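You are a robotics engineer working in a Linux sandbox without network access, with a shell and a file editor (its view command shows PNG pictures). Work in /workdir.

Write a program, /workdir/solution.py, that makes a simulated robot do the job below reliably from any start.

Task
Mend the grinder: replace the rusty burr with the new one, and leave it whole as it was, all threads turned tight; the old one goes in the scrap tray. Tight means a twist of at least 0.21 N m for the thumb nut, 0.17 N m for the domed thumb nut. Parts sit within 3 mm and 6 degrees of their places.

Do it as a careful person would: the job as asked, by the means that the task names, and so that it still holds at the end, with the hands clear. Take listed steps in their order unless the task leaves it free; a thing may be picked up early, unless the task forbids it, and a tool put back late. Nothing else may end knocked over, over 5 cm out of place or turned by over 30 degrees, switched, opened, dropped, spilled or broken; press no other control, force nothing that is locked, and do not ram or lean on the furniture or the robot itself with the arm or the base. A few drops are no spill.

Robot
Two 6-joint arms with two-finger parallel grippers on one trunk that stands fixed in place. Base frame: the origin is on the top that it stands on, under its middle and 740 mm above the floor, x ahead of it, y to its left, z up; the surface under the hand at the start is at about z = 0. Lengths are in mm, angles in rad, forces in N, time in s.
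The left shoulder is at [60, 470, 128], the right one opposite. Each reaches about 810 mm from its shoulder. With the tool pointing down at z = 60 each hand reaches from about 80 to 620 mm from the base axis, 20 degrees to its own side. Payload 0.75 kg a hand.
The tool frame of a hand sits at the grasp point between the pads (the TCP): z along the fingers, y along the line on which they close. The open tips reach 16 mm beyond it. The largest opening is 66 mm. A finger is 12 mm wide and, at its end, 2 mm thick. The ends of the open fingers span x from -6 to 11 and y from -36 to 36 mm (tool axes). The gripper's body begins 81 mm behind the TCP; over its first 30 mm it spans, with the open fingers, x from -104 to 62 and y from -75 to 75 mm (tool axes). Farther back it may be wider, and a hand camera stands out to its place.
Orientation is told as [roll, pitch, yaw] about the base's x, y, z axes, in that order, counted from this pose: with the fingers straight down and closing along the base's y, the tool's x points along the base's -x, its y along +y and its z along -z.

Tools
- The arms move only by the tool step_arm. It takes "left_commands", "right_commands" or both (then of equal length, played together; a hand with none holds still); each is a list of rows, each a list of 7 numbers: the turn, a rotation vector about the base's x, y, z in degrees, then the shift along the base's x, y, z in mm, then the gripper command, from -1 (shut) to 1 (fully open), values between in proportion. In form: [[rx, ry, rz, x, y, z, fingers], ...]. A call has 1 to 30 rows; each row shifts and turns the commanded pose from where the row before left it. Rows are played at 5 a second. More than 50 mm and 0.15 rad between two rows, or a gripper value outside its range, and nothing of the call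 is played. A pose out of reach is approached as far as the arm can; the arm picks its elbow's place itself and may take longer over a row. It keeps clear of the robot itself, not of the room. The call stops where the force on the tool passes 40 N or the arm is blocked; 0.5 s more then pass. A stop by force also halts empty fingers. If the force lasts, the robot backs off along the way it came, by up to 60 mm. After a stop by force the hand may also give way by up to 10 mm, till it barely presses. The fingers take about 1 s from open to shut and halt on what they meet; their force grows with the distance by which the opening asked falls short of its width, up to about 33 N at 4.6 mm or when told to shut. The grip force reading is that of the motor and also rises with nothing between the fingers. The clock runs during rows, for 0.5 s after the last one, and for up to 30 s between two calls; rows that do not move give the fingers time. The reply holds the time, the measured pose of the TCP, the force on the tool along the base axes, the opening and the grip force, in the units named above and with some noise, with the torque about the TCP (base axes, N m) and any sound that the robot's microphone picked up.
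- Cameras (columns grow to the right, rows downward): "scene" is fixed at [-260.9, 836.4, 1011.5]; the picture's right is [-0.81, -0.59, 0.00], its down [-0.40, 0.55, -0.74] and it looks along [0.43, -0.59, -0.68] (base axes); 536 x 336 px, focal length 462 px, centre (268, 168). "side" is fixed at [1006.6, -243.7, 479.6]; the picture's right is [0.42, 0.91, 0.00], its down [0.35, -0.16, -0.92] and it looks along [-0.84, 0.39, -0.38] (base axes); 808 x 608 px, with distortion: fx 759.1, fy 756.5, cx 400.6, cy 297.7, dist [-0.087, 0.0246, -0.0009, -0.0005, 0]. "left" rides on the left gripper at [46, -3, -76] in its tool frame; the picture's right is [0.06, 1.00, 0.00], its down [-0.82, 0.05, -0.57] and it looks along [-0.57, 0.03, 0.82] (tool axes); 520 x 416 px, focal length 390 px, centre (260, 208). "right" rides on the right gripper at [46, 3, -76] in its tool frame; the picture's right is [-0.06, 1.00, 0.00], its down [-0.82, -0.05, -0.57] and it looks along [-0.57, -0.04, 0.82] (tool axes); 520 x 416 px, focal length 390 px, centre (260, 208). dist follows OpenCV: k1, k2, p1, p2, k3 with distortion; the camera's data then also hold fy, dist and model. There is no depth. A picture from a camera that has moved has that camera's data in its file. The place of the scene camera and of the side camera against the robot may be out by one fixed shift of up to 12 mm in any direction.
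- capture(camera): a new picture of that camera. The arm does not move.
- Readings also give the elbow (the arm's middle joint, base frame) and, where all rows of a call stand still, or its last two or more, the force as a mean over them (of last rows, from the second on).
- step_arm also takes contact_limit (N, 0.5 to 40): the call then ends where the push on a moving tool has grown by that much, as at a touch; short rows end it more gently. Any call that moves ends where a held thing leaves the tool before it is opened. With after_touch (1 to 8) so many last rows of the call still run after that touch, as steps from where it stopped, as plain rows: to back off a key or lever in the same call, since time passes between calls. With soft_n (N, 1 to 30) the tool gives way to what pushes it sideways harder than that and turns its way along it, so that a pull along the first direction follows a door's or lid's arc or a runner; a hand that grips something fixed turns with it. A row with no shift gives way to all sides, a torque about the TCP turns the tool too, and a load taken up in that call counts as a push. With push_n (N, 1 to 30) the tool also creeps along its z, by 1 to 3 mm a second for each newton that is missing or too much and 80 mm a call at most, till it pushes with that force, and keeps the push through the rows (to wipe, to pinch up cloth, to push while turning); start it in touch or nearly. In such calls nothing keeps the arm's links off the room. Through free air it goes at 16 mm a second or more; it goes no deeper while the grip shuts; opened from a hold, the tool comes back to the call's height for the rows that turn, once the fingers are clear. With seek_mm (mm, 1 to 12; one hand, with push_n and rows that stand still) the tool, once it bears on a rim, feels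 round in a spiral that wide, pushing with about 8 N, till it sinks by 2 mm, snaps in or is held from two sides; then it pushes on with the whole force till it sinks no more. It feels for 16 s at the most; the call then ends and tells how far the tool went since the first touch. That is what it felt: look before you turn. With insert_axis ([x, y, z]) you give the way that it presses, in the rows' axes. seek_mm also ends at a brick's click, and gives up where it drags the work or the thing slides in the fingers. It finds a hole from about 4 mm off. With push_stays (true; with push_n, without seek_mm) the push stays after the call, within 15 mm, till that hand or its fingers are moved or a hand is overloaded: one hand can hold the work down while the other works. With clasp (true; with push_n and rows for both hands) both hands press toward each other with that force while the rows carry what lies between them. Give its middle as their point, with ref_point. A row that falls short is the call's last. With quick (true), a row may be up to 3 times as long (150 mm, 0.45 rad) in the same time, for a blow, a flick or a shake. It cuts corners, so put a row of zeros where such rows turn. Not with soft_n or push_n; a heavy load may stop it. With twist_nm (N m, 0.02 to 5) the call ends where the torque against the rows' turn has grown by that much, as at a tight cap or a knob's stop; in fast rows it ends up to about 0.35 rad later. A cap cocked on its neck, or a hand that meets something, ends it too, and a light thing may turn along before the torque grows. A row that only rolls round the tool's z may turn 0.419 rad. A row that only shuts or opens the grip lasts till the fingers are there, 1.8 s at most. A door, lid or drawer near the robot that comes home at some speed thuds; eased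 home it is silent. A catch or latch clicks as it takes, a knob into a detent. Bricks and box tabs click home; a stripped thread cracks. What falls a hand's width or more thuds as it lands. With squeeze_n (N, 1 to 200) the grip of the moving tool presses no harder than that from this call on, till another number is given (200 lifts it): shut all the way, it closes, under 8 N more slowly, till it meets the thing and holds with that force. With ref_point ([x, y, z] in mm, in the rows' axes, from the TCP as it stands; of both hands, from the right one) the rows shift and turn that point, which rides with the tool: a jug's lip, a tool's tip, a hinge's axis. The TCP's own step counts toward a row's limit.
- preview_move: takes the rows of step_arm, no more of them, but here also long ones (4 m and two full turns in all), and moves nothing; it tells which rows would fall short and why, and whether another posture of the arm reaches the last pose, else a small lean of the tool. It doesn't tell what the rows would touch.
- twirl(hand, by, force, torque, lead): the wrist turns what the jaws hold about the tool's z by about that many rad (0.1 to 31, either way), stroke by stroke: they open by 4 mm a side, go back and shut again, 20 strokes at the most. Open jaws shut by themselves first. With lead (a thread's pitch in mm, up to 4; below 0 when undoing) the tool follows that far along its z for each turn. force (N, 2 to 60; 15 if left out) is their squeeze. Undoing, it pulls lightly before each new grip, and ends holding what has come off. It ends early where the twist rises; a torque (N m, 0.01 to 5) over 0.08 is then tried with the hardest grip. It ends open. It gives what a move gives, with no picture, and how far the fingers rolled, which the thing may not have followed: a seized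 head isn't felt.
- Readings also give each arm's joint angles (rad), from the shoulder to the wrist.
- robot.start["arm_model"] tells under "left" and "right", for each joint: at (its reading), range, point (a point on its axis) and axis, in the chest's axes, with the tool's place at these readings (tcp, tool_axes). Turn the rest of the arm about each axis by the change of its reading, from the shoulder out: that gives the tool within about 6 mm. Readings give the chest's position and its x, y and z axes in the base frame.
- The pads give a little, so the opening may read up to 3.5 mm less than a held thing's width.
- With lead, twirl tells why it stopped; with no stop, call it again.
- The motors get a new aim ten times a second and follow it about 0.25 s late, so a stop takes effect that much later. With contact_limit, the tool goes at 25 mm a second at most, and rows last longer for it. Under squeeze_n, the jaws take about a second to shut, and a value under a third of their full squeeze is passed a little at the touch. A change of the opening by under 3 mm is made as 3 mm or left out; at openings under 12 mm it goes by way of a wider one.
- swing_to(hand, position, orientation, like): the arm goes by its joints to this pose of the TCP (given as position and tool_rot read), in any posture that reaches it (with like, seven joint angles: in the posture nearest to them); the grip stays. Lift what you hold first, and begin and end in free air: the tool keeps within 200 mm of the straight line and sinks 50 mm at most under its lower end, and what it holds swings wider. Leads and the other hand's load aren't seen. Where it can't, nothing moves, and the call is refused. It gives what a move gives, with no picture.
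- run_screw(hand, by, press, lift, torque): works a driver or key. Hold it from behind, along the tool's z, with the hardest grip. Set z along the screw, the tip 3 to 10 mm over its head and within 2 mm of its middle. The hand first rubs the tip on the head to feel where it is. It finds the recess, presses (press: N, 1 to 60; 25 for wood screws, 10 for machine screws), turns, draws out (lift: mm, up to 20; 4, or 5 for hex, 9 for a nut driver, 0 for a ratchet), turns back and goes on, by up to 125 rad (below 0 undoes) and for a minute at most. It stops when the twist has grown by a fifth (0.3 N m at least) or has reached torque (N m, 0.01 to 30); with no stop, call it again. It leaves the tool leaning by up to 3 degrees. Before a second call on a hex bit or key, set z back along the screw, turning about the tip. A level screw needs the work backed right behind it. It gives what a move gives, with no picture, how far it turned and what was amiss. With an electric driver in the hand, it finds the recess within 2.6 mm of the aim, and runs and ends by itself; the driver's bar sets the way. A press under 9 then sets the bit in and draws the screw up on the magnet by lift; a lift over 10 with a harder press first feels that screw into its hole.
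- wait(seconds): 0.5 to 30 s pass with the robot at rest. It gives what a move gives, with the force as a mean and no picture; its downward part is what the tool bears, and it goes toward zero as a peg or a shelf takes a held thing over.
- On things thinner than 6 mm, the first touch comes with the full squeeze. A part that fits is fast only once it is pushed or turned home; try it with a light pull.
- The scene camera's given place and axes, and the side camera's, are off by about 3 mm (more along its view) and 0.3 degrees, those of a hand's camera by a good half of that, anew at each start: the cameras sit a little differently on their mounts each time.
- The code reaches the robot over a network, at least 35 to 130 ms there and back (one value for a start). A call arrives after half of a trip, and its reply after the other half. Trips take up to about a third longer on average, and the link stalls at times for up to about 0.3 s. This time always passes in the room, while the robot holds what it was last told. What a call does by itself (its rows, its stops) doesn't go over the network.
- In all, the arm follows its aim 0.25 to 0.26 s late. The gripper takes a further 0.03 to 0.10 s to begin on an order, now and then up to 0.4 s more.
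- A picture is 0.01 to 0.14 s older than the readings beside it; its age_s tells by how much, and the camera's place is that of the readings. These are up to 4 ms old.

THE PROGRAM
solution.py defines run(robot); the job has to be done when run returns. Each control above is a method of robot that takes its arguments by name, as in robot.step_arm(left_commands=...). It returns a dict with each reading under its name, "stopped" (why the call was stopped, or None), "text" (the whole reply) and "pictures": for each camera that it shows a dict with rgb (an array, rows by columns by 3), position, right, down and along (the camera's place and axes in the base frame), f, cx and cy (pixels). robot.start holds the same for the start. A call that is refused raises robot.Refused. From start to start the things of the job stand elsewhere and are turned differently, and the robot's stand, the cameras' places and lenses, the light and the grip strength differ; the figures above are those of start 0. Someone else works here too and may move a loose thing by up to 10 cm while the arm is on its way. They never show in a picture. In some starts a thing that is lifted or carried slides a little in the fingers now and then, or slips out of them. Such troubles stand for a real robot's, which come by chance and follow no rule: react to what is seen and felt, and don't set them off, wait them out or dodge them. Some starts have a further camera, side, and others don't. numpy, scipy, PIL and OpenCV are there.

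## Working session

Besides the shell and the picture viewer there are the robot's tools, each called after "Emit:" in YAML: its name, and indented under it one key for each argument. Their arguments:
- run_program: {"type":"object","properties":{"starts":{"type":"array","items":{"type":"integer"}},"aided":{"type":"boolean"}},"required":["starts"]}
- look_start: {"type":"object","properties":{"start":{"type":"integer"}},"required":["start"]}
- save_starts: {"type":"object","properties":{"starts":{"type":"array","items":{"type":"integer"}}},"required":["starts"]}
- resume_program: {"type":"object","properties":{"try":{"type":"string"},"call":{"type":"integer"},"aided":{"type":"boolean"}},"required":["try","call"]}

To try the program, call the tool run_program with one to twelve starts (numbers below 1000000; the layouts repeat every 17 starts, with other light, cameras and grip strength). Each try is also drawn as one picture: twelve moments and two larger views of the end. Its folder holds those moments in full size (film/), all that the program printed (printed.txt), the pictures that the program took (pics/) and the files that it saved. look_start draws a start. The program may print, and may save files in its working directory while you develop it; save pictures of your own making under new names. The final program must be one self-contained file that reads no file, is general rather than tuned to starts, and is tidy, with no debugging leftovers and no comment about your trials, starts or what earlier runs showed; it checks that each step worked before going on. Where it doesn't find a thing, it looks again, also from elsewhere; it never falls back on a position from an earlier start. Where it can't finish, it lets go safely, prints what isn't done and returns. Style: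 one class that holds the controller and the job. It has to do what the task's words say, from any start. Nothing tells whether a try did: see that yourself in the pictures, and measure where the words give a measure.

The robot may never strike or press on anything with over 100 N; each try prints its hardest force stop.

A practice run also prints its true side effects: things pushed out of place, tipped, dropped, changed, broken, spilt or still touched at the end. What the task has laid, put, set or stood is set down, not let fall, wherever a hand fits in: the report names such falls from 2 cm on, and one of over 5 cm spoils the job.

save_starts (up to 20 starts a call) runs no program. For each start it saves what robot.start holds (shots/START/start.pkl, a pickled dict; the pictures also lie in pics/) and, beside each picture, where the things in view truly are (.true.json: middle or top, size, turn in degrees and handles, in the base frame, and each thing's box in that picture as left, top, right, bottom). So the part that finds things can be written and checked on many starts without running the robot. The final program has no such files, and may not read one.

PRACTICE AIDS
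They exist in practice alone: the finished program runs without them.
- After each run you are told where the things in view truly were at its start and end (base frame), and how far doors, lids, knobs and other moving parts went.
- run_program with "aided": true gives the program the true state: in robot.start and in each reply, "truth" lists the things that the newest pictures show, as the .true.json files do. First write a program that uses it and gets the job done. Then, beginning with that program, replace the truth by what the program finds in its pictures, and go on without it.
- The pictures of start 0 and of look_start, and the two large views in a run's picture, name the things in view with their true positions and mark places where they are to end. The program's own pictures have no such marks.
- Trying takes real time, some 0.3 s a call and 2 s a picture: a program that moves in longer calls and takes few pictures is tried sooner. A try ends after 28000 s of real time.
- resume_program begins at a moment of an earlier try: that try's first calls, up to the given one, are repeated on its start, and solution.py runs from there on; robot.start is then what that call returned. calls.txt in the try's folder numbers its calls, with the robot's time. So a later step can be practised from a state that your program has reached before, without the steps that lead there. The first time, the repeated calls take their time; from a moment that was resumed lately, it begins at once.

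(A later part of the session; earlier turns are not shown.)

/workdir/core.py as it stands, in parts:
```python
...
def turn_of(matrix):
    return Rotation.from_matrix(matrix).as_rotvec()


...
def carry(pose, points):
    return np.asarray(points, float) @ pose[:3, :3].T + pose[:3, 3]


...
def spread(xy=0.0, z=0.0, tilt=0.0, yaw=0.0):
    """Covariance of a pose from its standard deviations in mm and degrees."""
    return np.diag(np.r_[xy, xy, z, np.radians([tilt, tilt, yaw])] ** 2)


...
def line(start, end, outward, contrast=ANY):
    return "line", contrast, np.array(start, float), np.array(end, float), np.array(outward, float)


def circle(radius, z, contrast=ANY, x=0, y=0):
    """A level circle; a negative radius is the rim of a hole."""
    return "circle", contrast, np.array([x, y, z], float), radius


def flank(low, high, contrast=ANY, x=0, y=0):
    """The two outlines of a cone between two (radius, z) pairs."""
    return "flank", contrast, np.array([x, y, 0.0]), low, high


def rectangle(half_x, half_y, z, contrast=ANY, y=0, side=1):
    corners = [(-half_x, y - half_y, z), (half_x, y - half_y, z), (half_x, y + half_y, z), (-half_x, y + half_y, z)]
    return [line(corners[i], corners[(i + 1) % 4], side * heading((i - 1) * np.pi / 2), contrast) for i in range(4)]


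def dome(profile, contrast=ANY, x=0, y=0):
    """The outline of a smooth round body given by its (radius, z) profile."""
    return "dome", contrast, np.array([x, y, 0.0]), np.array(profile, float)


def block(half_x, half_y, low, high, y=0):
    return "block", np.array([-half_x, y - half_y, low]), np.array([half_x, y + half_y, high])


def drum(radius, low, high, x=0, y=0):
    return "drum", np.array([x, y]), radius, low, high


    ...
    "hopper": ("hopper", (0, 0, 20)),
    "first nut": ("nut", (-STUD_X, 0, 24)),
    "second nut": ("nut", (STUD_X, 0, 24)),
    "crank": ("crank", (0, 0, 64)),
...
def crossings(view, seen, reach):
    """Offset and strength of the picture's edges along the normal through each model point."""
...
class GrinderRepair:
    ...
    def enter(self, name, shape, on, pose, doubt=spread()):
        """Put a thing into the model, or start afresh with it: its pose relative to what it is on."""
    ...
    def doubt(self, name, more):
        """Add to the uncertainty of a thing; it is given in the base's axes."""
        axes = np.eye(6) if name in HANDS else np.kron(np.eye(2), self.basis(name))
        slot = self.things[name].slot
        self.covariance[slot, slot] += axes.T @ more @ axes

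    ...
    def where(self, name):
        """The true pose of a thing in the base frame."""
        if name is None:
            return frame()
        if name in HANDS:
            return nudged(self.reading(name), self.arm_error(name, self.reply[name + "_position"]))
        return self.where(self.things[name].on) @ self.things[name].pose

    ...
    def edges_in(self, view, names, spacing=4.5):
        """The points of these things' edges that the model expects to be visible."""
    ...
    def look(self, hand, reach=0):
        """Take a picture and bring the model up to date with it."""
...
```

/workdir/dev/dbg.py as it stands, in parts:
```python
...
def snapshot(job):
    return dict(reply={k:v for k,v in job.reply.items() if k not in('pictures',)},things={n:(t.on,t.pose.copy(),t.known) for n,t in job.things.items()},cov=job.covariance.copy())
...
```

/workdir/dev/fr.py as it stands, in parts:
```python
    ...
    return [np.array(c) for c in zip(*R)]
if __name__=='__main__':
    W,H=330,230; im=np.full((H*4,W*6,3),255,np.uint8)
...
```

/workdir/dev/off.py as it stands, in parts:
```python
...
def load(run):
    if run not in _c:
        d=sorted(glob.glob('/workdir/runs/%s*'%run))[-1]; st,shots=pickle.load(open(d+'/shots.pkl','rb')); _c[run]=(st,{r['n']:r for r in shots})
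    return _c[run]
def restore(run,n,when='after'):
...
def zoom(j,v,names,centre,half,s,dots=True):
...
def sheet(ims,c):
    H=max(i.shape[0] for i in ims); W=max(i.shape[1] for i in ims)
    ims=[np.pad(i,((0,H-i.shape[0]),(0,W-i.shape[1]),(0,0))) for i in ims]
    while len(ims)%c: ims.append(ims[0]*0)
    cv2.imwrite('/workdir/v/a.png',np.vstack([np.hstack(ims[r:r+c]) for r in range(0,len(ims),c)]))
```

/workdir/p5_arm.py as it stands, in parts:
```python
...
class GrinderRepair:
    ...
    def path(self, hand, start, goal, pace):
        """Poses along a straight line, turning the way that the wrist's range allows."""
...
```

View /workdir/v/a.png

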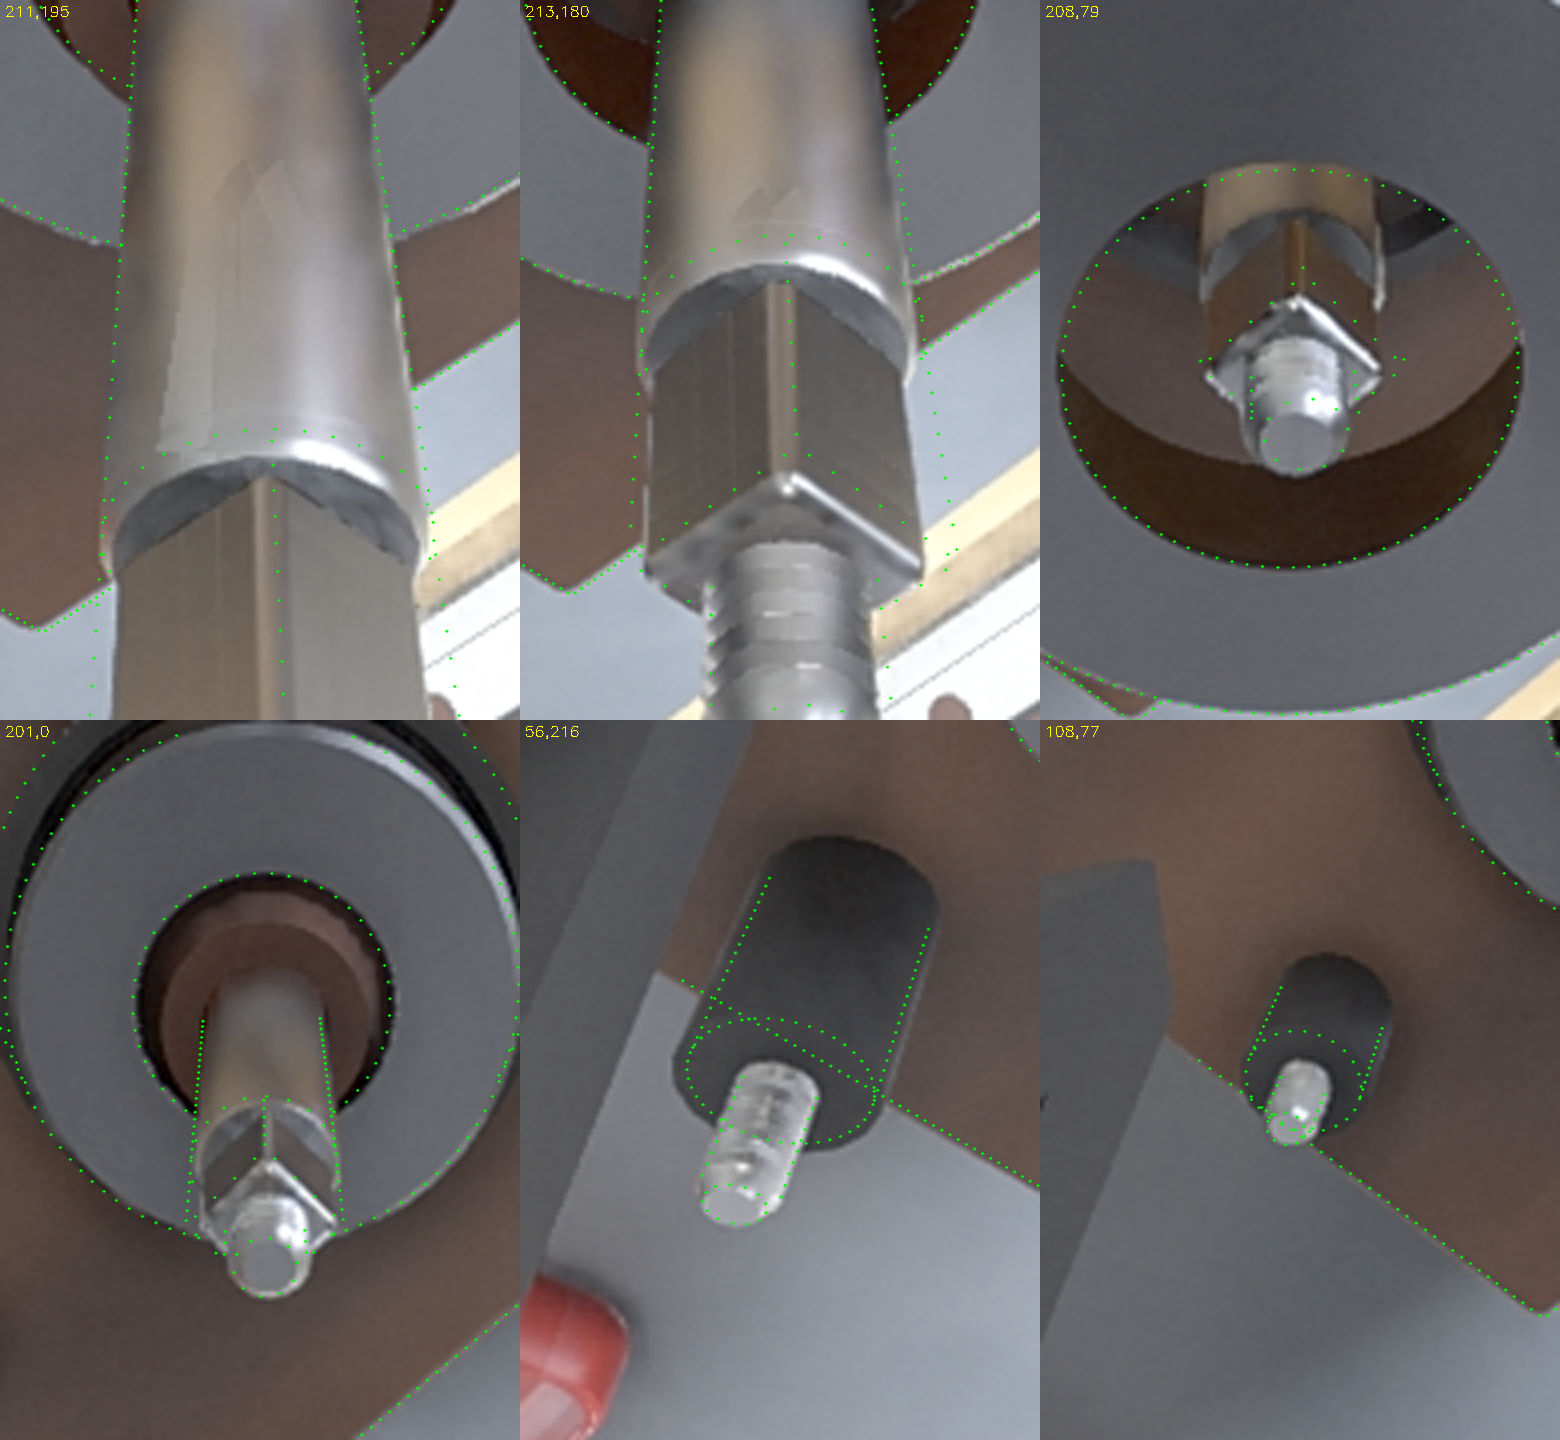

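```bash
cd /workdir && cat > /tmp/t.py <<'P'
import sys; sys.path.insert(0,'/workdir/dev')
from off import *
SHAPES['cap'].edges=[circle(12.4,0),flank((12.4,0),(12.4,9)),dome([(12.4,9),(11.5,13.5),(8.8,17.8),(4.5,20.3),(0.5,21)])]
SHAPES['cap'].solids=[drum(11.5,0,12)]
SHAPES['burr'].edges=[circle(17,0),flank((17,0),(10.5,26)),circle(10.5,26),circle(-6.5,26)]
SHAPES['crank'].edges=rectangle(11,11,12)+rectangle(4.4,4.4,12)+[line((s*8,-11,8),(s*8,-75,8),(s,0,0)) for s in(-1,1)]+[dome([(5,14),(10,17),(11,24),(10.5,31),(7,35),(0.5,36)],y=-70)]
SHAPES['crank'].solids=[block(10.5,10.5,0,11.5)]
ims=[]
for r,n,name,h,s in ((5,7,'domed nut',(65,65),3),(5,8,'domed nut',(65,65),3),(5,12,'domed nut',(49,49),4),(5,13,'domed nut',(39,39),5),
   (2,66,'rusty burr',(78,78),2.5),(2,67,'rusty burr',(98,98),2),(2,65,'rusty burr',(65,65),3),(5,16,'crank',(65,65),3)):
    j,v=restore('009_start%d'%r,n); ims.append(zoom(j,v,[name],carry(j.where(name),(0,0,12)),h,s))
for r,n,c in ((5,13,(167,252,19)),(5,7,(167,252,19))):
    j,v=restore('009_start%d'%r,n); ims.append(zoom(j,v,[],c,(39,39),5))
j,v=restore('009_start5',5); ims.append(zoom(j,v,['crank'],carry(j.where('crank'),(0,-55,20)),(65,65),3))
j,v=restore('009_start5',7); ims.append(zoom(j,v,['crank'],carry(j.where('crank'),(0,-60,20)),(65,65),3))
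sheet(ims,4)
P
python3 /tmp/t.py
```

```text
(no output)
```

View /workdir/v/a.png

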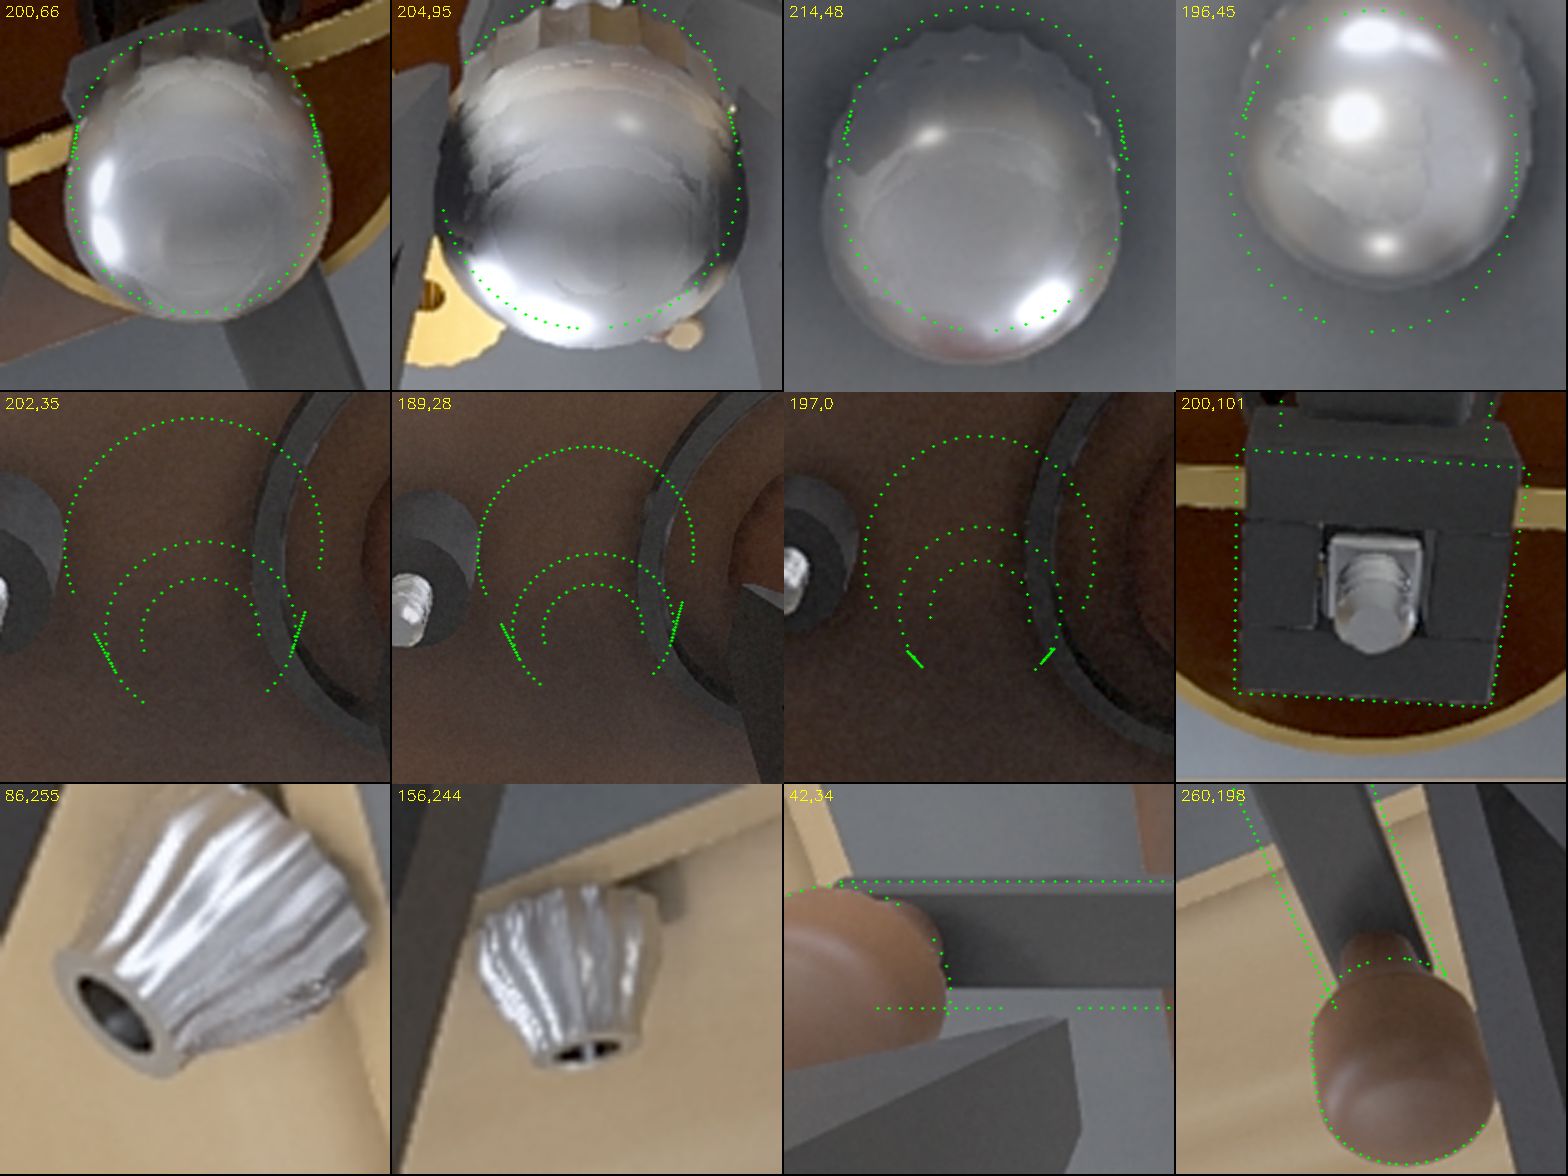

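```bash
cd /workdir && cat > dev/shapefit.py <<'P'
import sys; sys.path.insert(0,'/workdir/dev')
from off import *
import json
P=dict(sr=6,sz=63.5,sq=3.8,qz=75,tr=3,tz=85,tt=2,pr=8,pz=20,ur=3,uz=31.5,ut=2,seat=31.7,seatz=.3,si=28,siz=4,
 rr=26.7,rz=19.6,rh=13.6,bo=11.3,bi=7.2,bz=40,eh=3.5,hb=18,hbz=1,
 c0=12.3,c1=12.4,c2=11.9,c3=9.6,c4=5.3,ch=21,hub=10.7,hole=4.4,arm=6.8,armz=7,k1=10,k2=10.8,k3=10.3,k4=7,ky=70)
try: P.update(json.load(open('/workdir/dev/P.json')))
except Exception: pass
def groups(P):
    p=Record(**P); G={}
    G['body']=dict(lid=rectangle(83.6,55.6,-1,WARM)+rectangle(78,50,-75,WARM),seat=[circle(p.seat,p.seatz,COLD)],si=[circle(-p.si,p.siz,COLD)],
      shaft=[flank((p.sr,0),(p.sr,62))],sq=rectangle(p.sq,p.sq,p.qz),tip=[flank((p.tr,76),(p.tr,p.tz-2)),circle(p.tt,p.tz)],
      post=sum([[flank((p.pr,0),(p.pr,p.pz),DARK,x),circle(p.pr,p.pz,DARK,x),circle(p.pr,0,DARK,x)] for x in(-64,64)],[]),
      stud=sum([[flank((p.ur,20),(p.ur,p.uz-1.5),LIGHT,x),circle(p.ut,p.uz,LIGHT,x)] for x in(-64,64)],[]))
    G['ring']=dict(o=[circle(p.rr,p.rz)],h=[circle(-p.rh,20)])
    G['hopper']=dict(rim=[circle(29.05,40),circle(-26.7,40,LIGHT)]+rectangle(76.7,13.2,4,WARM),b=[circle(p.bo,p.bz,LIGHT),circle(-p.bi,p.bz,LIGHT)],e=[circle(-p.eh,4,WARM,x) for x in(-64,64)])
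    G['cap']=dict(d=[circle(p.c0,0),flank((p.c0,0),(p.c1,9)),dome([(p.c1,9),(p.c2,13.5),(p.c3,17.8),(p.c4,p.ch-.7),(0.5,p.ch)])])
    G['crank']=dict(hub=rectangle(p.hub,p.hub,12),hole=rectangle(p.hole,p.hole,12,side=-1),arm=[line((s*p.arm,-11,p.armz),(s*p.arm,-75,p.armz),(s,0,0),DARK) for s in(-1,1)],
      knob=[dome([(5,14),(p.k1,17),(p.k2,24),(p.k3,31),(p.k4,35),(0.5,36)],y=-p.ky)])
    return G
USE=dict(seat=('body','seat'),seatz=('body','seat'),si=('body','si'),siz=('body','si'),sr=('body','shaft'),sq=('body','sq'),qz=('body','sq'),tr=('body','tip'),tz=('body','tip'),tt=('body','tip'),pr=('body','post'),pz=('body','post'),ur=('body','stud'),uz=('body','stud'),ut=('body','stud'),
 rr=('ring','o'),rz=('ring','o'),rh=('ring','h'),bo=('hopper','b'),bi=('hopper','b'),bz=('hopper','b'),eh=('hopper','e'),
 **{k:('cap','d') for k in 'c0 c1 c2 c3 c4 ch'.split()},hub=('crank','hub'),hole=('crank','hole'),arm=('crank','arm'),armz=('crank','arm'),**{k:('crank','knob') for k in 'k1 k2 k3 k4 ky'.split()})
def install(P):
    for s,g in groups(P).items(): SHAPES[s].edges=sum(g.values(),[])
    SHAPES['body'].solids=SHAPES['body'].solids[:2]+[drum(5.8,0,63.5),block(3.5,3.5,63,74.5),drum(2.7,75,83.5)]+[drum(r,0,z,x=x) for x in(-64,64) for r,z in((7.7,19.6),(2.7,30))]
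    SHAPES['cap'].solids=[drum(11.7,0,11),drum(8.5,11,17.5)]
    SHAPES['crank'].solids=[block(10.3,10.3,0,11.5),block(6.3,33,3,6.5,y=-43),drum(9.5,17,32,y=-70)]
    SHAPES['ring'].solids=[drum(26.3,0,19.2)]
def replay(run,last):
    st,S=load(run); j,_=restore(run,3,'before'); out=[]
    for n in range(3,last+1):
        r=S[n]; snap=r['before']; j.reply=snap['reply']; h=r['hand']
        for name,(on,pose,known) in snap['things'].items():
            t=j.things[name]
            if on!=t.on: j.enter(name,None,on,pose.copy(),spread(1,1.5,3,3) if on else spread(2,0,2.5 if name=='crank' else 0,3))
            elif name in('domed nut','first nut','second nut') and on=='body': t.pose[2,3]=pose[2,3]
        if n==14: j.doubt('crank',spread(.3,.5,4,2))
        j.doubt('body',spread(.1,0,0,.1))
        j.robot=Record(capture=lambda camera:dict(pictures={h:r['picture']}),start=st)
        v=j.look(h,50 if n==3 else 0)
        out.append((n,v,snapshot(j)))
    return j,out
def put(j,snap):
    j.reply=snap['reply']
    for name,(on,pose,known) in snap['things'].items(): t=j.things[name]; t.on,t.pose=on,pose
def score(data,P,shape,g):
    keep=SHAPES[shape].edges; SHAPES[shape].edges=groups(P)[shape][g]; tot=cnt=0
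    for j,out in data:
        names=[n for n,t in j.things.items() if t.shape is SHAPES[shape]]
        for n,v,snap in out:
            put(j,snap)
            if np.linalg.norm(j.where(names[0])[:3,3]-j.where(v.hand)[:3,3])>150: continue
            seen=j.edges_in(v,names)
            if len(seen.points)<3: continue
            off,stn=crossings(v,seen,4); tot+=np.minimum((stn*np.exp(-off**2/2/1.1**2)).sum(1),1).sum(); cnt+=len(off)
    SHAPES[shape].edges=keep
    return tot/max(cnt,1),cnt
if __name__=='__main__':
  from multiprocessing import Pool
  for it in range(3):
    install(P); data=[replay('009_start5',58),replay('009_start2',58),replay('009_start7',30)]
    def work(key):
        Q=dict(P); res=[]
        for k in [k for k in USE if USE[k]==key]:
            d=np.array([-2,-1,0,1,2])*(.5 if k.endswith('z') or k in('ch','ky') else .2)*(1 if it<2 else .5)
            s=[score(data,{**Q,k:Q[k]+x},*key) for x in d]; i=int(np.argmax([a for a,_ in s])); Q[k]=round(Q[k]+d[i],2); res.append((k,Q[k],round(s[i][0],2),s[i][1]))
        return res
    globals()['work']=work
    with Pool(8) as pool:
        for res in pool.map(work,sorted(set(USE.values())),1):
            if it==2: print(res)
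            for k,x,*_ in res: P[k]=float(x)
    json.dump(P,open('/workdir/dev/P.json','w'))
P
nproc; time OMP_NUM_THREADS=1 python3 dev/shapefit.py 2>&1 | sed 's/np.float64//g'
```

```text
2
[('pr', (7.6), (0.5), 454), ('pz', (20.25), (0.5), 440)]
[('seat', (32.0), (0.62), 1569), ('seatz', (2.8), (0.63), 1584)]
[('sr', (6.0), (0.85), 434)]
[('si', (27.6), (0.31), 925), ('siz', (4.0), (0.31), 927)]
[('sq', (3.9), (0.81), 320), ('qz', (75.0), (0.81), 320)]
[('ur', (3.1), (0.69), 415), ('uz', (31.0), (0.69), 415), ('ut', (2.1), (0.69), 415)]
[('tr', (3.0), (0.58), 156), ('tz', (83.0), (0.58), 156), ('tt', (1.8), (0.58), 156)]
[('c0', (12.5), (0.64), 2513), ('c1', (12.7), (0.64), 2460), ('c2', (12.4), (0.65), 2552), ('c3', (9.8), (0.65), 2552), ('c4', (4.8), (0.65), 2536), ('ch', (23.5), (0.65), 2531)]
[('arm', (6.4), (0.46), 2238), ('armz', (5.75), (0.49), 1760)]
[('hole', (4.6), (0.71), 843)]
[('hub', (10.6), (0.66), 2309)]
[('k1', (9.9), (0.63), 1041), ('k2', (10.9), (0.63), 1023), ('k3', (10.6), (0.63), 1026), ('k4', (7.1), (0.64), 1034), ('ky', (70.25), (0.64), 1032)]
[('bo', (10.6), (0.83), 1615), ('bi', (6.6), (0.83), 1615), ('bz', (40.0), (0.83), 1615)]
[('eh', (3.5), (0.45), 266)]
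[('rh', (13.5), (0.86), 690)]
[('rr', (26.7), (0.85), 1485), ('rz', (19.35), (0.87), 1485)]
real	1m32.667s
user	2m6.268s
sys	0m3.153s
```

```bash
cd /workdir && cat > /tmp/t.py <<'P'
import sys; sys.path.insert(0,'/workdir/dev')
from shapefit import *
P.update(ch=21.3,c4=5.5,c3=10,seatz=3,siz=3)
install(P); j,out=replay('009_start5',63); O={n:(v,s) for n,v,s in out}
ims=[]
for n,name,h,s in ((5,'domed nut',(49,49),4),(7,'domed nut',(65,65),3),(8,'domed nut',(65,65),3),(10,'domed nut',(65,65),3),(12,'domed nut',(49,49),4),(13,'domed nut',(39,39),5),
   (16,'crank',(65,65),3),(18,'crank',(65,65),3),(20,'crank',(65,65),3),(22,'crank',(98,98),2),(55,'body',(130,130),1.5),(53,'body',(98,98),2)):
    v,sn=O[n]; put(j,sn); ims.append(zoom(j,v,[name],carry(j.where(name),(0,0,12)),h,s)); p=j.where(name); print(n,name,p[:3,3].round(1),np.degrees(turn_of(p[:3,:3])).round(1),v.support[name])
sheet(ims,4)
P
python3 /tmp/t.py; grep -n "domed thumb nut \[\|^\[(\|grinder crank \[" runs/009_start5/printed.txt | head -20
```

```text
5 domed nut [339.9  92.1 166. ] [  0.   -0.  -94.9] namespace(count=67, share=np.float64(0.9740273407279277))
7 domed nut [340.   92.1 166. ] [  0.   -0.  -94.9] namespace(count=80, share=np.float64(0.943944368925971))
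8 domed nut [339.3  92.8 195.7] [ -0.6  -0.4 -94.6] namespace(count=62, share=np.float64(0.9603664421929449))
10 domed nut [250.9 384.5  12. ] [  0.    0.  138.3] namespace(count=77, share=np.float64(0.658801564378926))
12 domed nut [252.2 384.8  12. ] [  0.    0.  138.3] namespace(count=69, share=np.float64(0.8008520381116356))
13 domed nut [252.1 385.4  12. ] [  0.    0.  138.3] namespace(count=57, share=np.float64(0.6495394534304839))
16 crank [340.   91.4 154.5] [  2.9  -4.9 -93.8] namespace(count=129, share=np.float64(0.7025112610258338))
18 crank [404.7 386.8  50.8] [  2.2  -5.5 -89.3] namespace(count=132, share=np.float64(0.9530358018602545))
20 crank [406.2 385.6  12. ] [ -1.1  -2.  -88.4] namespace(count=94, share=np.float64(0.8087826770405679))
22 crank [406.7 385.9  12. ] [ -1.8  -1.6 -87.9] namespace(count=95, share=np.float64(0.9269892675163498))
55 body [339.5  91.   90. ] [ -0.   -0.  -94.8] namespace(count=388, share=np.float64(0.7989097153174121))
53 body [339.4  91.   90. ] [ -0.   -0.  -94.7] namespace(count=288, share=np.float64(0.8600485386749086))
21:[([339.0, 92.0, 182.0], -54.0, 0)]
24:[([339.0, 92.0, 206.0], -54.0, 0)]
26:[([248.0, 382.0, 57.0], -178.0, 1)] z 33.14200245756908
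34:domed thumb nut [([251.0, 385.0, 23.0], -177.0, 0)]
42:grinder crank [([303.0, 95.0, 169.0], -95.0, 6)]
48:[([303.0, 95.0, 181.0], -95.0, 6)]
51:[([368.0, 386.0, 62.0], -88.0, 7)] z 31.894482433599308
57:grinder crank [([371.0, 385.0, 30.0], -88.0, 0)]
93:[([345.0, 155.0, 129.0], -29.0, 0)]
96:[([347.0, 153.0, 150.0], -28.0, 0)]
98:[([306.0, 385.0, 57.0], 1.0, 1)] z 35.969105565757076
151:[([334.0, 26.0, 129.0], -29.0, 0)]
154:[([334.0, 27.0, 148.0], -29.0, 0)]
156:[([347.0, 324.0, 56.0], 1.0, 1)] z 35.209794841245895
178:[([340.0, 91.0, 141.0], -95.0, 0)]
183:[([340.0, 90.0, 184.0], -96.0, 0)]
187:[([352.0, 269.0, 68.0], 1.0, 1)] z 53.35738057297675
211:[([339.0, 90.0, 112.0], -95.0, 0)]
216:[([340.0, 90.0, 156.0], -96.0, 0)]
221:[([340.0, 92.0, 199.0], -96.0, 1)]
```

View /workdir/v/a.png

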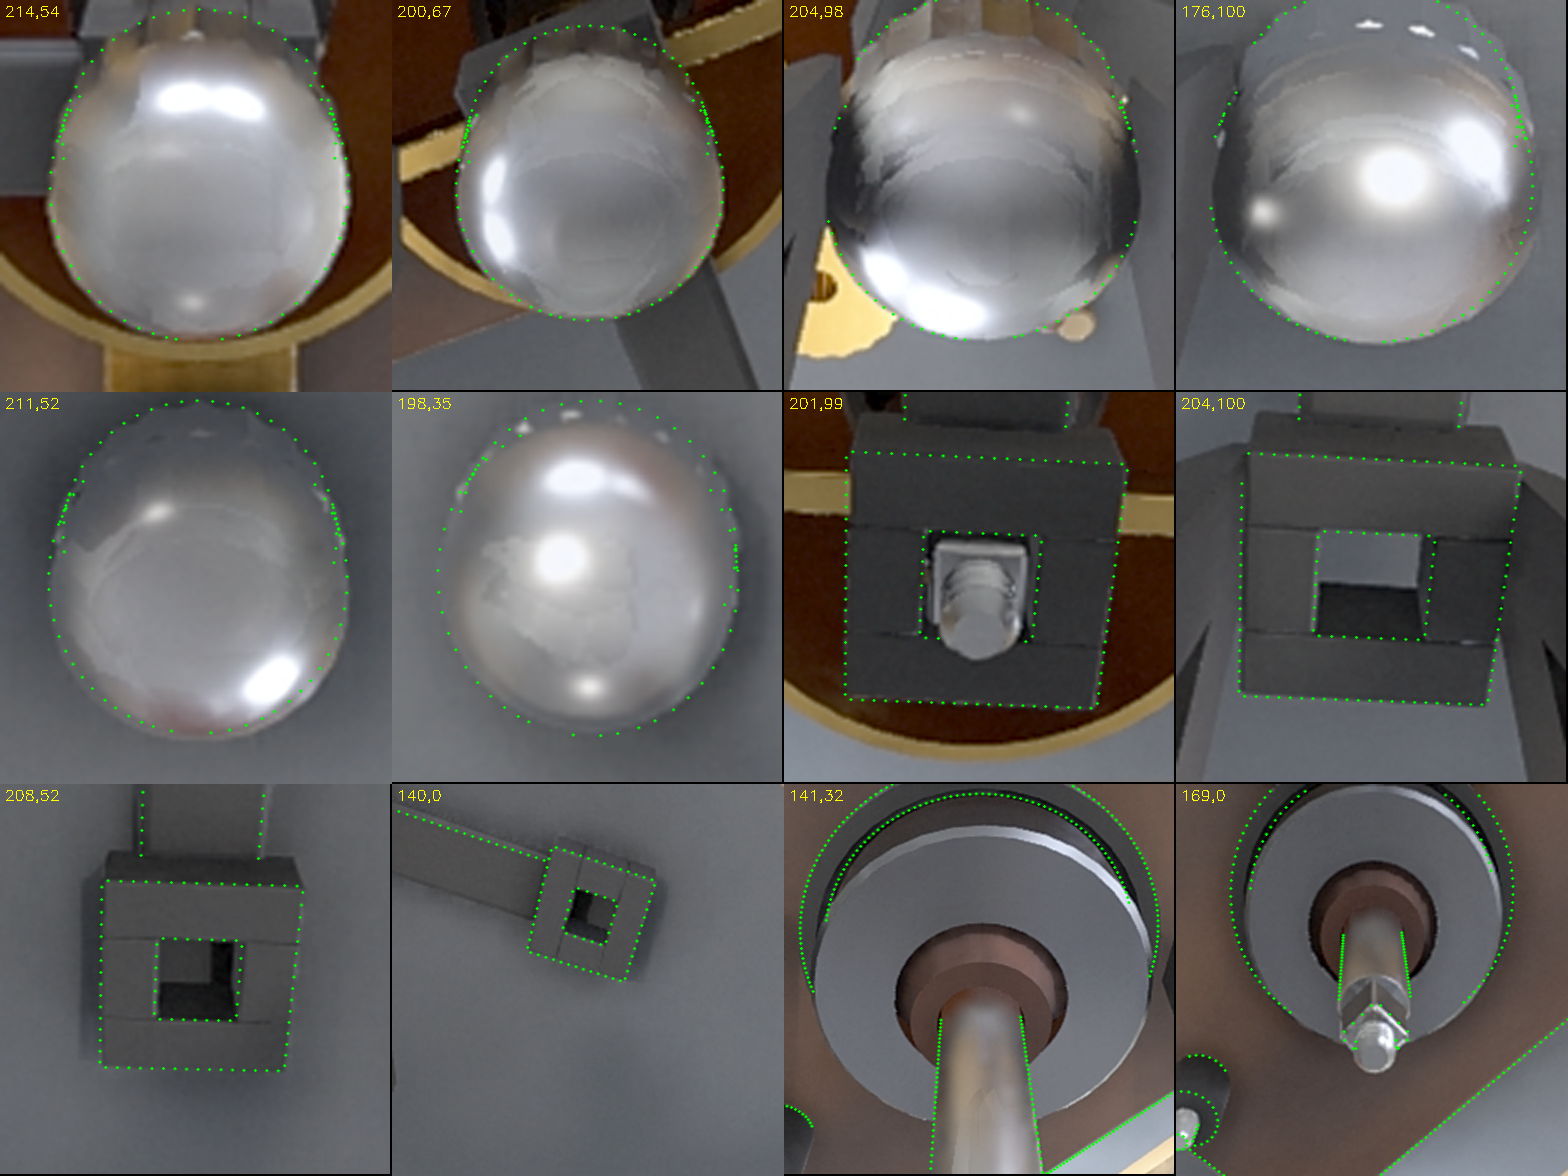

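```bash
cd /workdir && cat > /tmp/t.py <<'P'
import sys; sys.path.insert(0,'/workdir/dev')
from off import *
import json
ims=[]
for s in (1,6,10,13):
    st=pickle.load(open('shots/%d/start.pkl'%s,'rb'))
    ims.append(cv2.resize(st['pictures']['scene']['rgb'][:,:,::-1],None,fx=1.45,fy=1.45,interpolation=cv2.INTER_CUBIC))
sheet(ims,2)
for s in range(17):
    T={}
    for f in glob.glob('shots/%d/**/*.true.json'%s,recursive=True):
        d=json.load(open(f)); d=d if isinstance(d,list) else d.get('things',d)
        for t in d: T[t['name']]=t
    if s==0: print([(n,t.get('centre'),t.get('size')) for n,t in T.items()])
    b=np.array(T['grey work board']['centre'])
    print(s,b[:2],T['grey work board']['yaw'],[(n[:8],(np.array(t['centre'])-b*(1,1,0)).astype(int).tolist(),t['yaw'],t['tilt']) for n,t in T.items() if any(k in n for k in('leaf','tray','new burr','instr','sheet'))])
st=pickle.load(open('shots/0/start.pkl','rb')); print(np.round(st['arm_model']['left']['range'],2))
P
python3 /tmp/t.py
```

```text
[('spice grinder body', [303.0, -10.0, 92.0], [180.0, 120.0, 161.0]), ('new burr', [251.0, 347.0, 25.0], [34.0, 34.0, 26.0]), ('grinding ring', [303.0, -10.0, 100.0], [54.0, 54.0, 20.0]), ('grinder hopper', [303.0, -10.0, 130.0], [154.0, 58.0, 40.0]), ('grinder crank', [268.0, -10.0, 172.0], [22.0, 92.0, 36.0]), ('thumb nut', [302.0, -74.0, 122.0], [28.0, 28.0, 17.0]), ('domed thumb nut', [303.0, -10.0, 176.0], [25.0, 25.0, 21.0]), ('rusty burr', [303.0, -10.0, 103.0], [34.0, 34.0, 26.0]), ('sumac scrap', None, [104.0, 84.0]), ('scrap tray', [336.0, -187.0, 22.0], [110.0, 90.0, 20.0]), ('red t-shirt', [361.0, 608.0, 38.0], None), ('grey work board', [331.0, 63.0, 10.0], [800.0, 310.0, 20.0])]
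0 [331.  63.] -89.0 [('new burr', [-80, 284, 25], -138.0, 0), ('scrap tr', [5, -250, 22], -89.0, 0)]
1 [335.  80.] -90.0 [('new burr', [-124, 81, 25], 47.0, 0), ('scrap tr', [0, -250, 22], -90.0, 0), ('leaflet', [270, 15, 133], -90.0, 0)]
2 [321.  59.] -92.0 [('new burr', [-41, 222, 25], -171.0, 0), ('leaflet', [284, -14, 133], -90.0, 0), ('scrap tr', [-8, -250, 22], -92.0, 0)]
3 [317.  49.] -91.0 [('new burr', [-42, 176, 25], -144.0, 0), ('scrap tr', [-3, -250, 22], -91.0, 0), ('leaflet', [290, 41, 133], -90.0, 0)]
4 [322.  73.] -91.0 [('new burr', [-72, 242, 25], 59.0, 0), ('scrap tr', [-3, -250, 22], -91.0, 0), ('leaflet', [283, 22, 133], -90.0, 0)]
5 [335.  30.] -90.0 [('new burr', [-168, 222, 19], -166.0, 29), ('scrap tr', [0, -250, 22], -90.0, 0), ('leaflet', [270, 15, 133], -90.0, 0)]
6 [321.  95.] -91.0 [('new burr', [-141, 223, 25], -104.0, 0), ('scrap tr', [-5, -250, 22], -91.0, 0), ('leaflet', [284, 0, 133], -90.0, 0)]
7 [312.   1.] -90.0 [('new burr', [-99, 137, 25], -26.0, 0), ('scrap tr', [0, -250, 22], -90.0, 0), ('leaflet', [271, 31, 133], -90.0, 0)]
8 [331.  83.] -91.0 [('new burr', [-99, 99, 25], -4.0, 0), ('scrap tr', [-3, -250, 22], -91.0, 0), ('leaflet', [274, 12, 133], -90.0, 0)]
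9 [335.  80.] -90.0 [('new burr', [-139, 247, 25], 6.0, 0), ('scrap tr', [0, -250, 22], -90.0, 0), ('leaflet', [272, 26, 133], -90.0, 0)]
10 [316. -14.] -88.0 [('new burr', [-153, 223, 25], -18.0, 0), ('scrap tr', [8, -250, 22], -88.0, 0), ('leaflet', [289, 9, 133], -90.0, 0)]
11 [335.  80.] -90.0 [('new burr', [-153, 204, 25], -96.0, 0), ('scrap tr', [0, -250, 22], -90.0, 0), ('leaflet', [270, 15, 133], -90.0, 0)]
12 [335.  80.] -90.0 [('new burr', [-107, 201, 25], 131.0, 0), ('scrap tr', [0, -250, 22], -90.0, 0), ('leaflet', [270, 22, 133], -90.0, 0)]
13 [323.   0.] -92.0 [('new burr', [-105, 253, 25], 37.0, 0), ('scrap tr', [-8, -250, 22], -92.0, 0), ('leaflet', [282, 95, 133], -90.0, 0)]
14 [320.  63.] -90.0 [('new burr', [-46, 278, 25], 43.0, 0), ('scrap tr', [0, -250, 22], -90.0, 0), ('leaflet', [284, 33, 133], -89.0, 0)]
15 [320.  14.] -88.0 [('new burr', [-112, 141, 25], 53.0, 0), ('scrap tr', [8, -249, 22], -88.0, 0), ('leaflet', [285, -19, 133], -90.0, 0)]
16 [323.  79.] -89.0 [('new burr', [-45, 246, 25], 19.0, 0), ('scrap tr', [3, -250, 22], -89.0, 0), ('leaflet', [282, 16, 133], -90.0, 0)]
[[-3.05  3.05]
 [-1.82  1.22]
 [ 0.    0.  ]
 [ 0.03  3.11]
 [-3.05  3.05]
 [-1.83  2.2 ]
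 [-3.05  3.05]]
```

View /workdir/v/a.png

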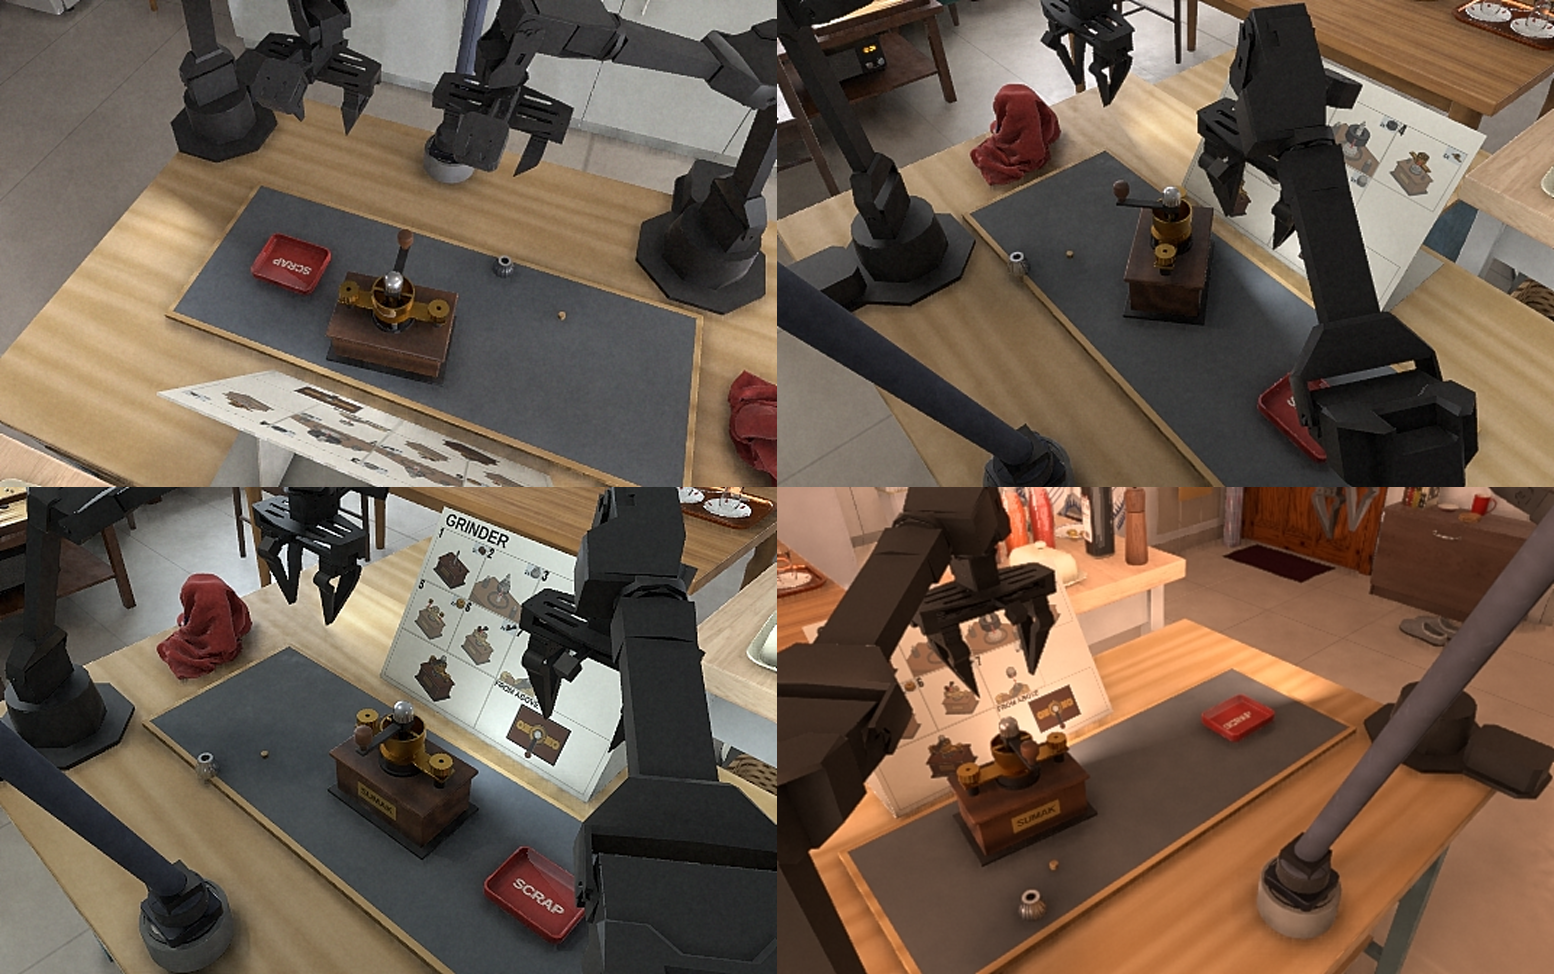

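```bash
cd /workdir && cat > /tmp/t.py <<'P'
import sys; sys.path.insert(0,'/workdir/dev')
from off import *
import json
st=pickle.load(open('shots/0/start.pkl','rb'))
m=st['arm_model']['left']
for k in m: print(k,np.round(m[k],3).tolist())
for s in range(17):
    st=pickle.load(open('shots/%d/start.pkl'%s,'rb'))
    print(s,st['left_position'],st['right_position'],np.round(st['arm_model']['left']['point'][1],0),st['chest position'],[(c[0],p['rgb'].shape[:2],round(p['f']),'dist' in p) for c,p in st['pictures'].items() if c in HANDS])
for f in glob.glob('shots/1/**/*.true.json',recursive=True):
    d=json.load(open(f)); d=d if isinstance(d,list) else d.get('things',d)
    for t in d:
        if t['name'] in('leaflet','scrap tray'): print(t)
    break
P
python3 /tmp/t.py; grep -A9 "^\[(\[248" runs/009_start5/printed.txt; grep "down t" runs/009_start2/printed.txt | head -24
```

```text
at [0.003, -0.336, 0.0, 1.586, -0.002, 1.9, -0.001]
range [[-3.054, 3.054], [-1.815, 1.222], [0.0, 0.0], [0.035, 3.107], [-3.054, 3.054], [-1.833, 2.199], [-3.054, 3.054]]
point [[60.0, 470.0, -48.0], [60.0, 470.0, 0.0], [60.0, 470.0, 0.0], [17.2, 470.1, 302.9], [207.0, 469.6, 366.0], [301.8, 469.3, 397.6], [301.0, 469.5, 292.8]]
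axis [[0.0, 0.0, -1.0], [0.003, 1.0, 0.0], [0.0, 0.0, 0.0], [0.003, 1.0, 0.0], [-0.949, 0.003, -0.316], [0.002, 1.0, 0.002], [0.008, -0.002, 1.0]]
[([248.0, 382.0, 57.0], -178.0, 1)] z 33.14200245756908
   down t=112 [250.3 385.   34.5] F [2. 0. 5.] Tz -0.01 w 24.0
   down t=113 [250.5 384.9  32.3] F [-1.  0. 20.] Tz 0.06 w 24.0
   down t=114 [251.3 384.7  29.7] F [-3.  2. 21.] Tz -0.01 w 24.0
   down t=115 [251.6 384.3  29.1] F [-3.  2. 35.] Tz -0.15 w 24.0
   open t=117 [254.2 390.5  29.5] F [-2. 14. 24.] Tz -0.03 w 37.8
  #10 t=117 l  tcp [254.3 390.6  29.6] err [-2.  -2.5  1.4] [-3.7 -0.1  0.3] board:6/0.62
  #11 t=119 l  tcp [245.9 380.6  72.3] err [-1.6 -2.7  1.3] [-3.7 -0.2  0.5] board:10/0.73
domed thumb nut [([251.0, 385.0, 23.0], -177.0, 0)]
  #12 t=121 l  tcp [249.1 386.2  78.2] err [-1.1 -2.5  1.6] [-3.6 -0.8  1.7] board:50/1.00
   down t=112 [235.6 413.8  34.6] F [0. 0. 5.] Tz 0.03 w 24.0
   down t=113 [236.  413.8  32.9] F [-6. -1. 23.] Tz 0.02 w 24.0
   down t=114 [236.9 413.5  30.2] F [-5.  1. 22.] Tz 0.02 w 24.2
   down t=115 [237.4 413.2  28.1] F [-7.  3. 25.] Tz 0.02 w 24.0
   down t=116 [237.4 413.4  28.3] F [-2. -1.  8.] Tz -0.03 w 24.0
   down t=117 [237.4 413.3  28.2] F [-4.  1. 20.] Tz 0.12 w 23.8
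   down t=157 [411.3 414.5  33.5] F [ 2. -1.  5.] Tz 0.04 w 20.6
   down t=158 [411.5 414.3  30.2] F [ 2. -1.  9.] Tz 0.03 w 20.6
   down t=159 [411.5 414.3  30.1] F [-4.  2. 15.] Tz 0.03 w 20.6
   down t=338 [289.4 414.2  37. ] F [1. 0. 4.] Tz 0.03 w 25.4
   down t=339 [288.9 413.9  34.5] F [-5.  2. 14.] Tz -0.04 w 25.4
   down t=340 [289.6 413.8  33.2] F [-10.   2.  20.] Tz -0.05 w 25.4
   down t=534 [219.9 345.3  37.2] F [1. 2. 4.] Tz 0.06 w 25.4
   down t=535 [219.6 344.7  34.6] F [-1.  3. 18.] Tz -0.01 w 25.4
   down t=536 [220.1 344.3  33.4] F [-6.  6. 23.] Tz -0.06 w 25.4
   down t=589 [380.5 339.2  56. ] F [-0. -1.  3.] Tz 0.03 w 56.6
   down t=590 [380.9 339.2  52.4] F [-4.  0.  5.] Tz -0.01 w 56.6
   down t=591 [380.7 339.   51. ] F [-4.  2. 10.] Tz -0.12 w 56.6
   down t=592 [380.7 338.5  49.2] F [-7.  2. 13.] Tz -0.15 w 56.8
   down t=593 [380.8 338.5  47.2] F [-3.  1. 16.] Tz -0.14 w 56.6
   down t=594 [380.7 338.4  43.5] F [-2.  0. 15.] Tz -0.07 w 56.6
   down t=596 [380.8 338.6  36.4] F [ 1. -3. 11.] Tz -0.10 w 53.4
   down t=597 [381.  338.8  33.4] F [-1. -2. 12.] Tz -0.12 w 53.4
   down t=654 [212.4  50.4  65.8] F [-16. -19.  21.] Tz -1.11 w 52.8Traceback (most recent call last):
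  File "/tmp/t.py", line 6, in <module>
    for k in m: print(k,np.round(m[k],3).tolist())
                        ~~~~~~~~^^^^^^^^
    return _wrapfunc(a, 'round', decimals=decimals, out=out)
    return _wrapit(obj, method, *args, **kwds)
    result = getattr(arr, method)(*args, **kwds)
numpy._core._exceptions._UFuncOutputCastingError: Cannot cast ufunc 'multiply' output from dtype('float64') to dtype('bool') with casting rule 'same_kind'
```

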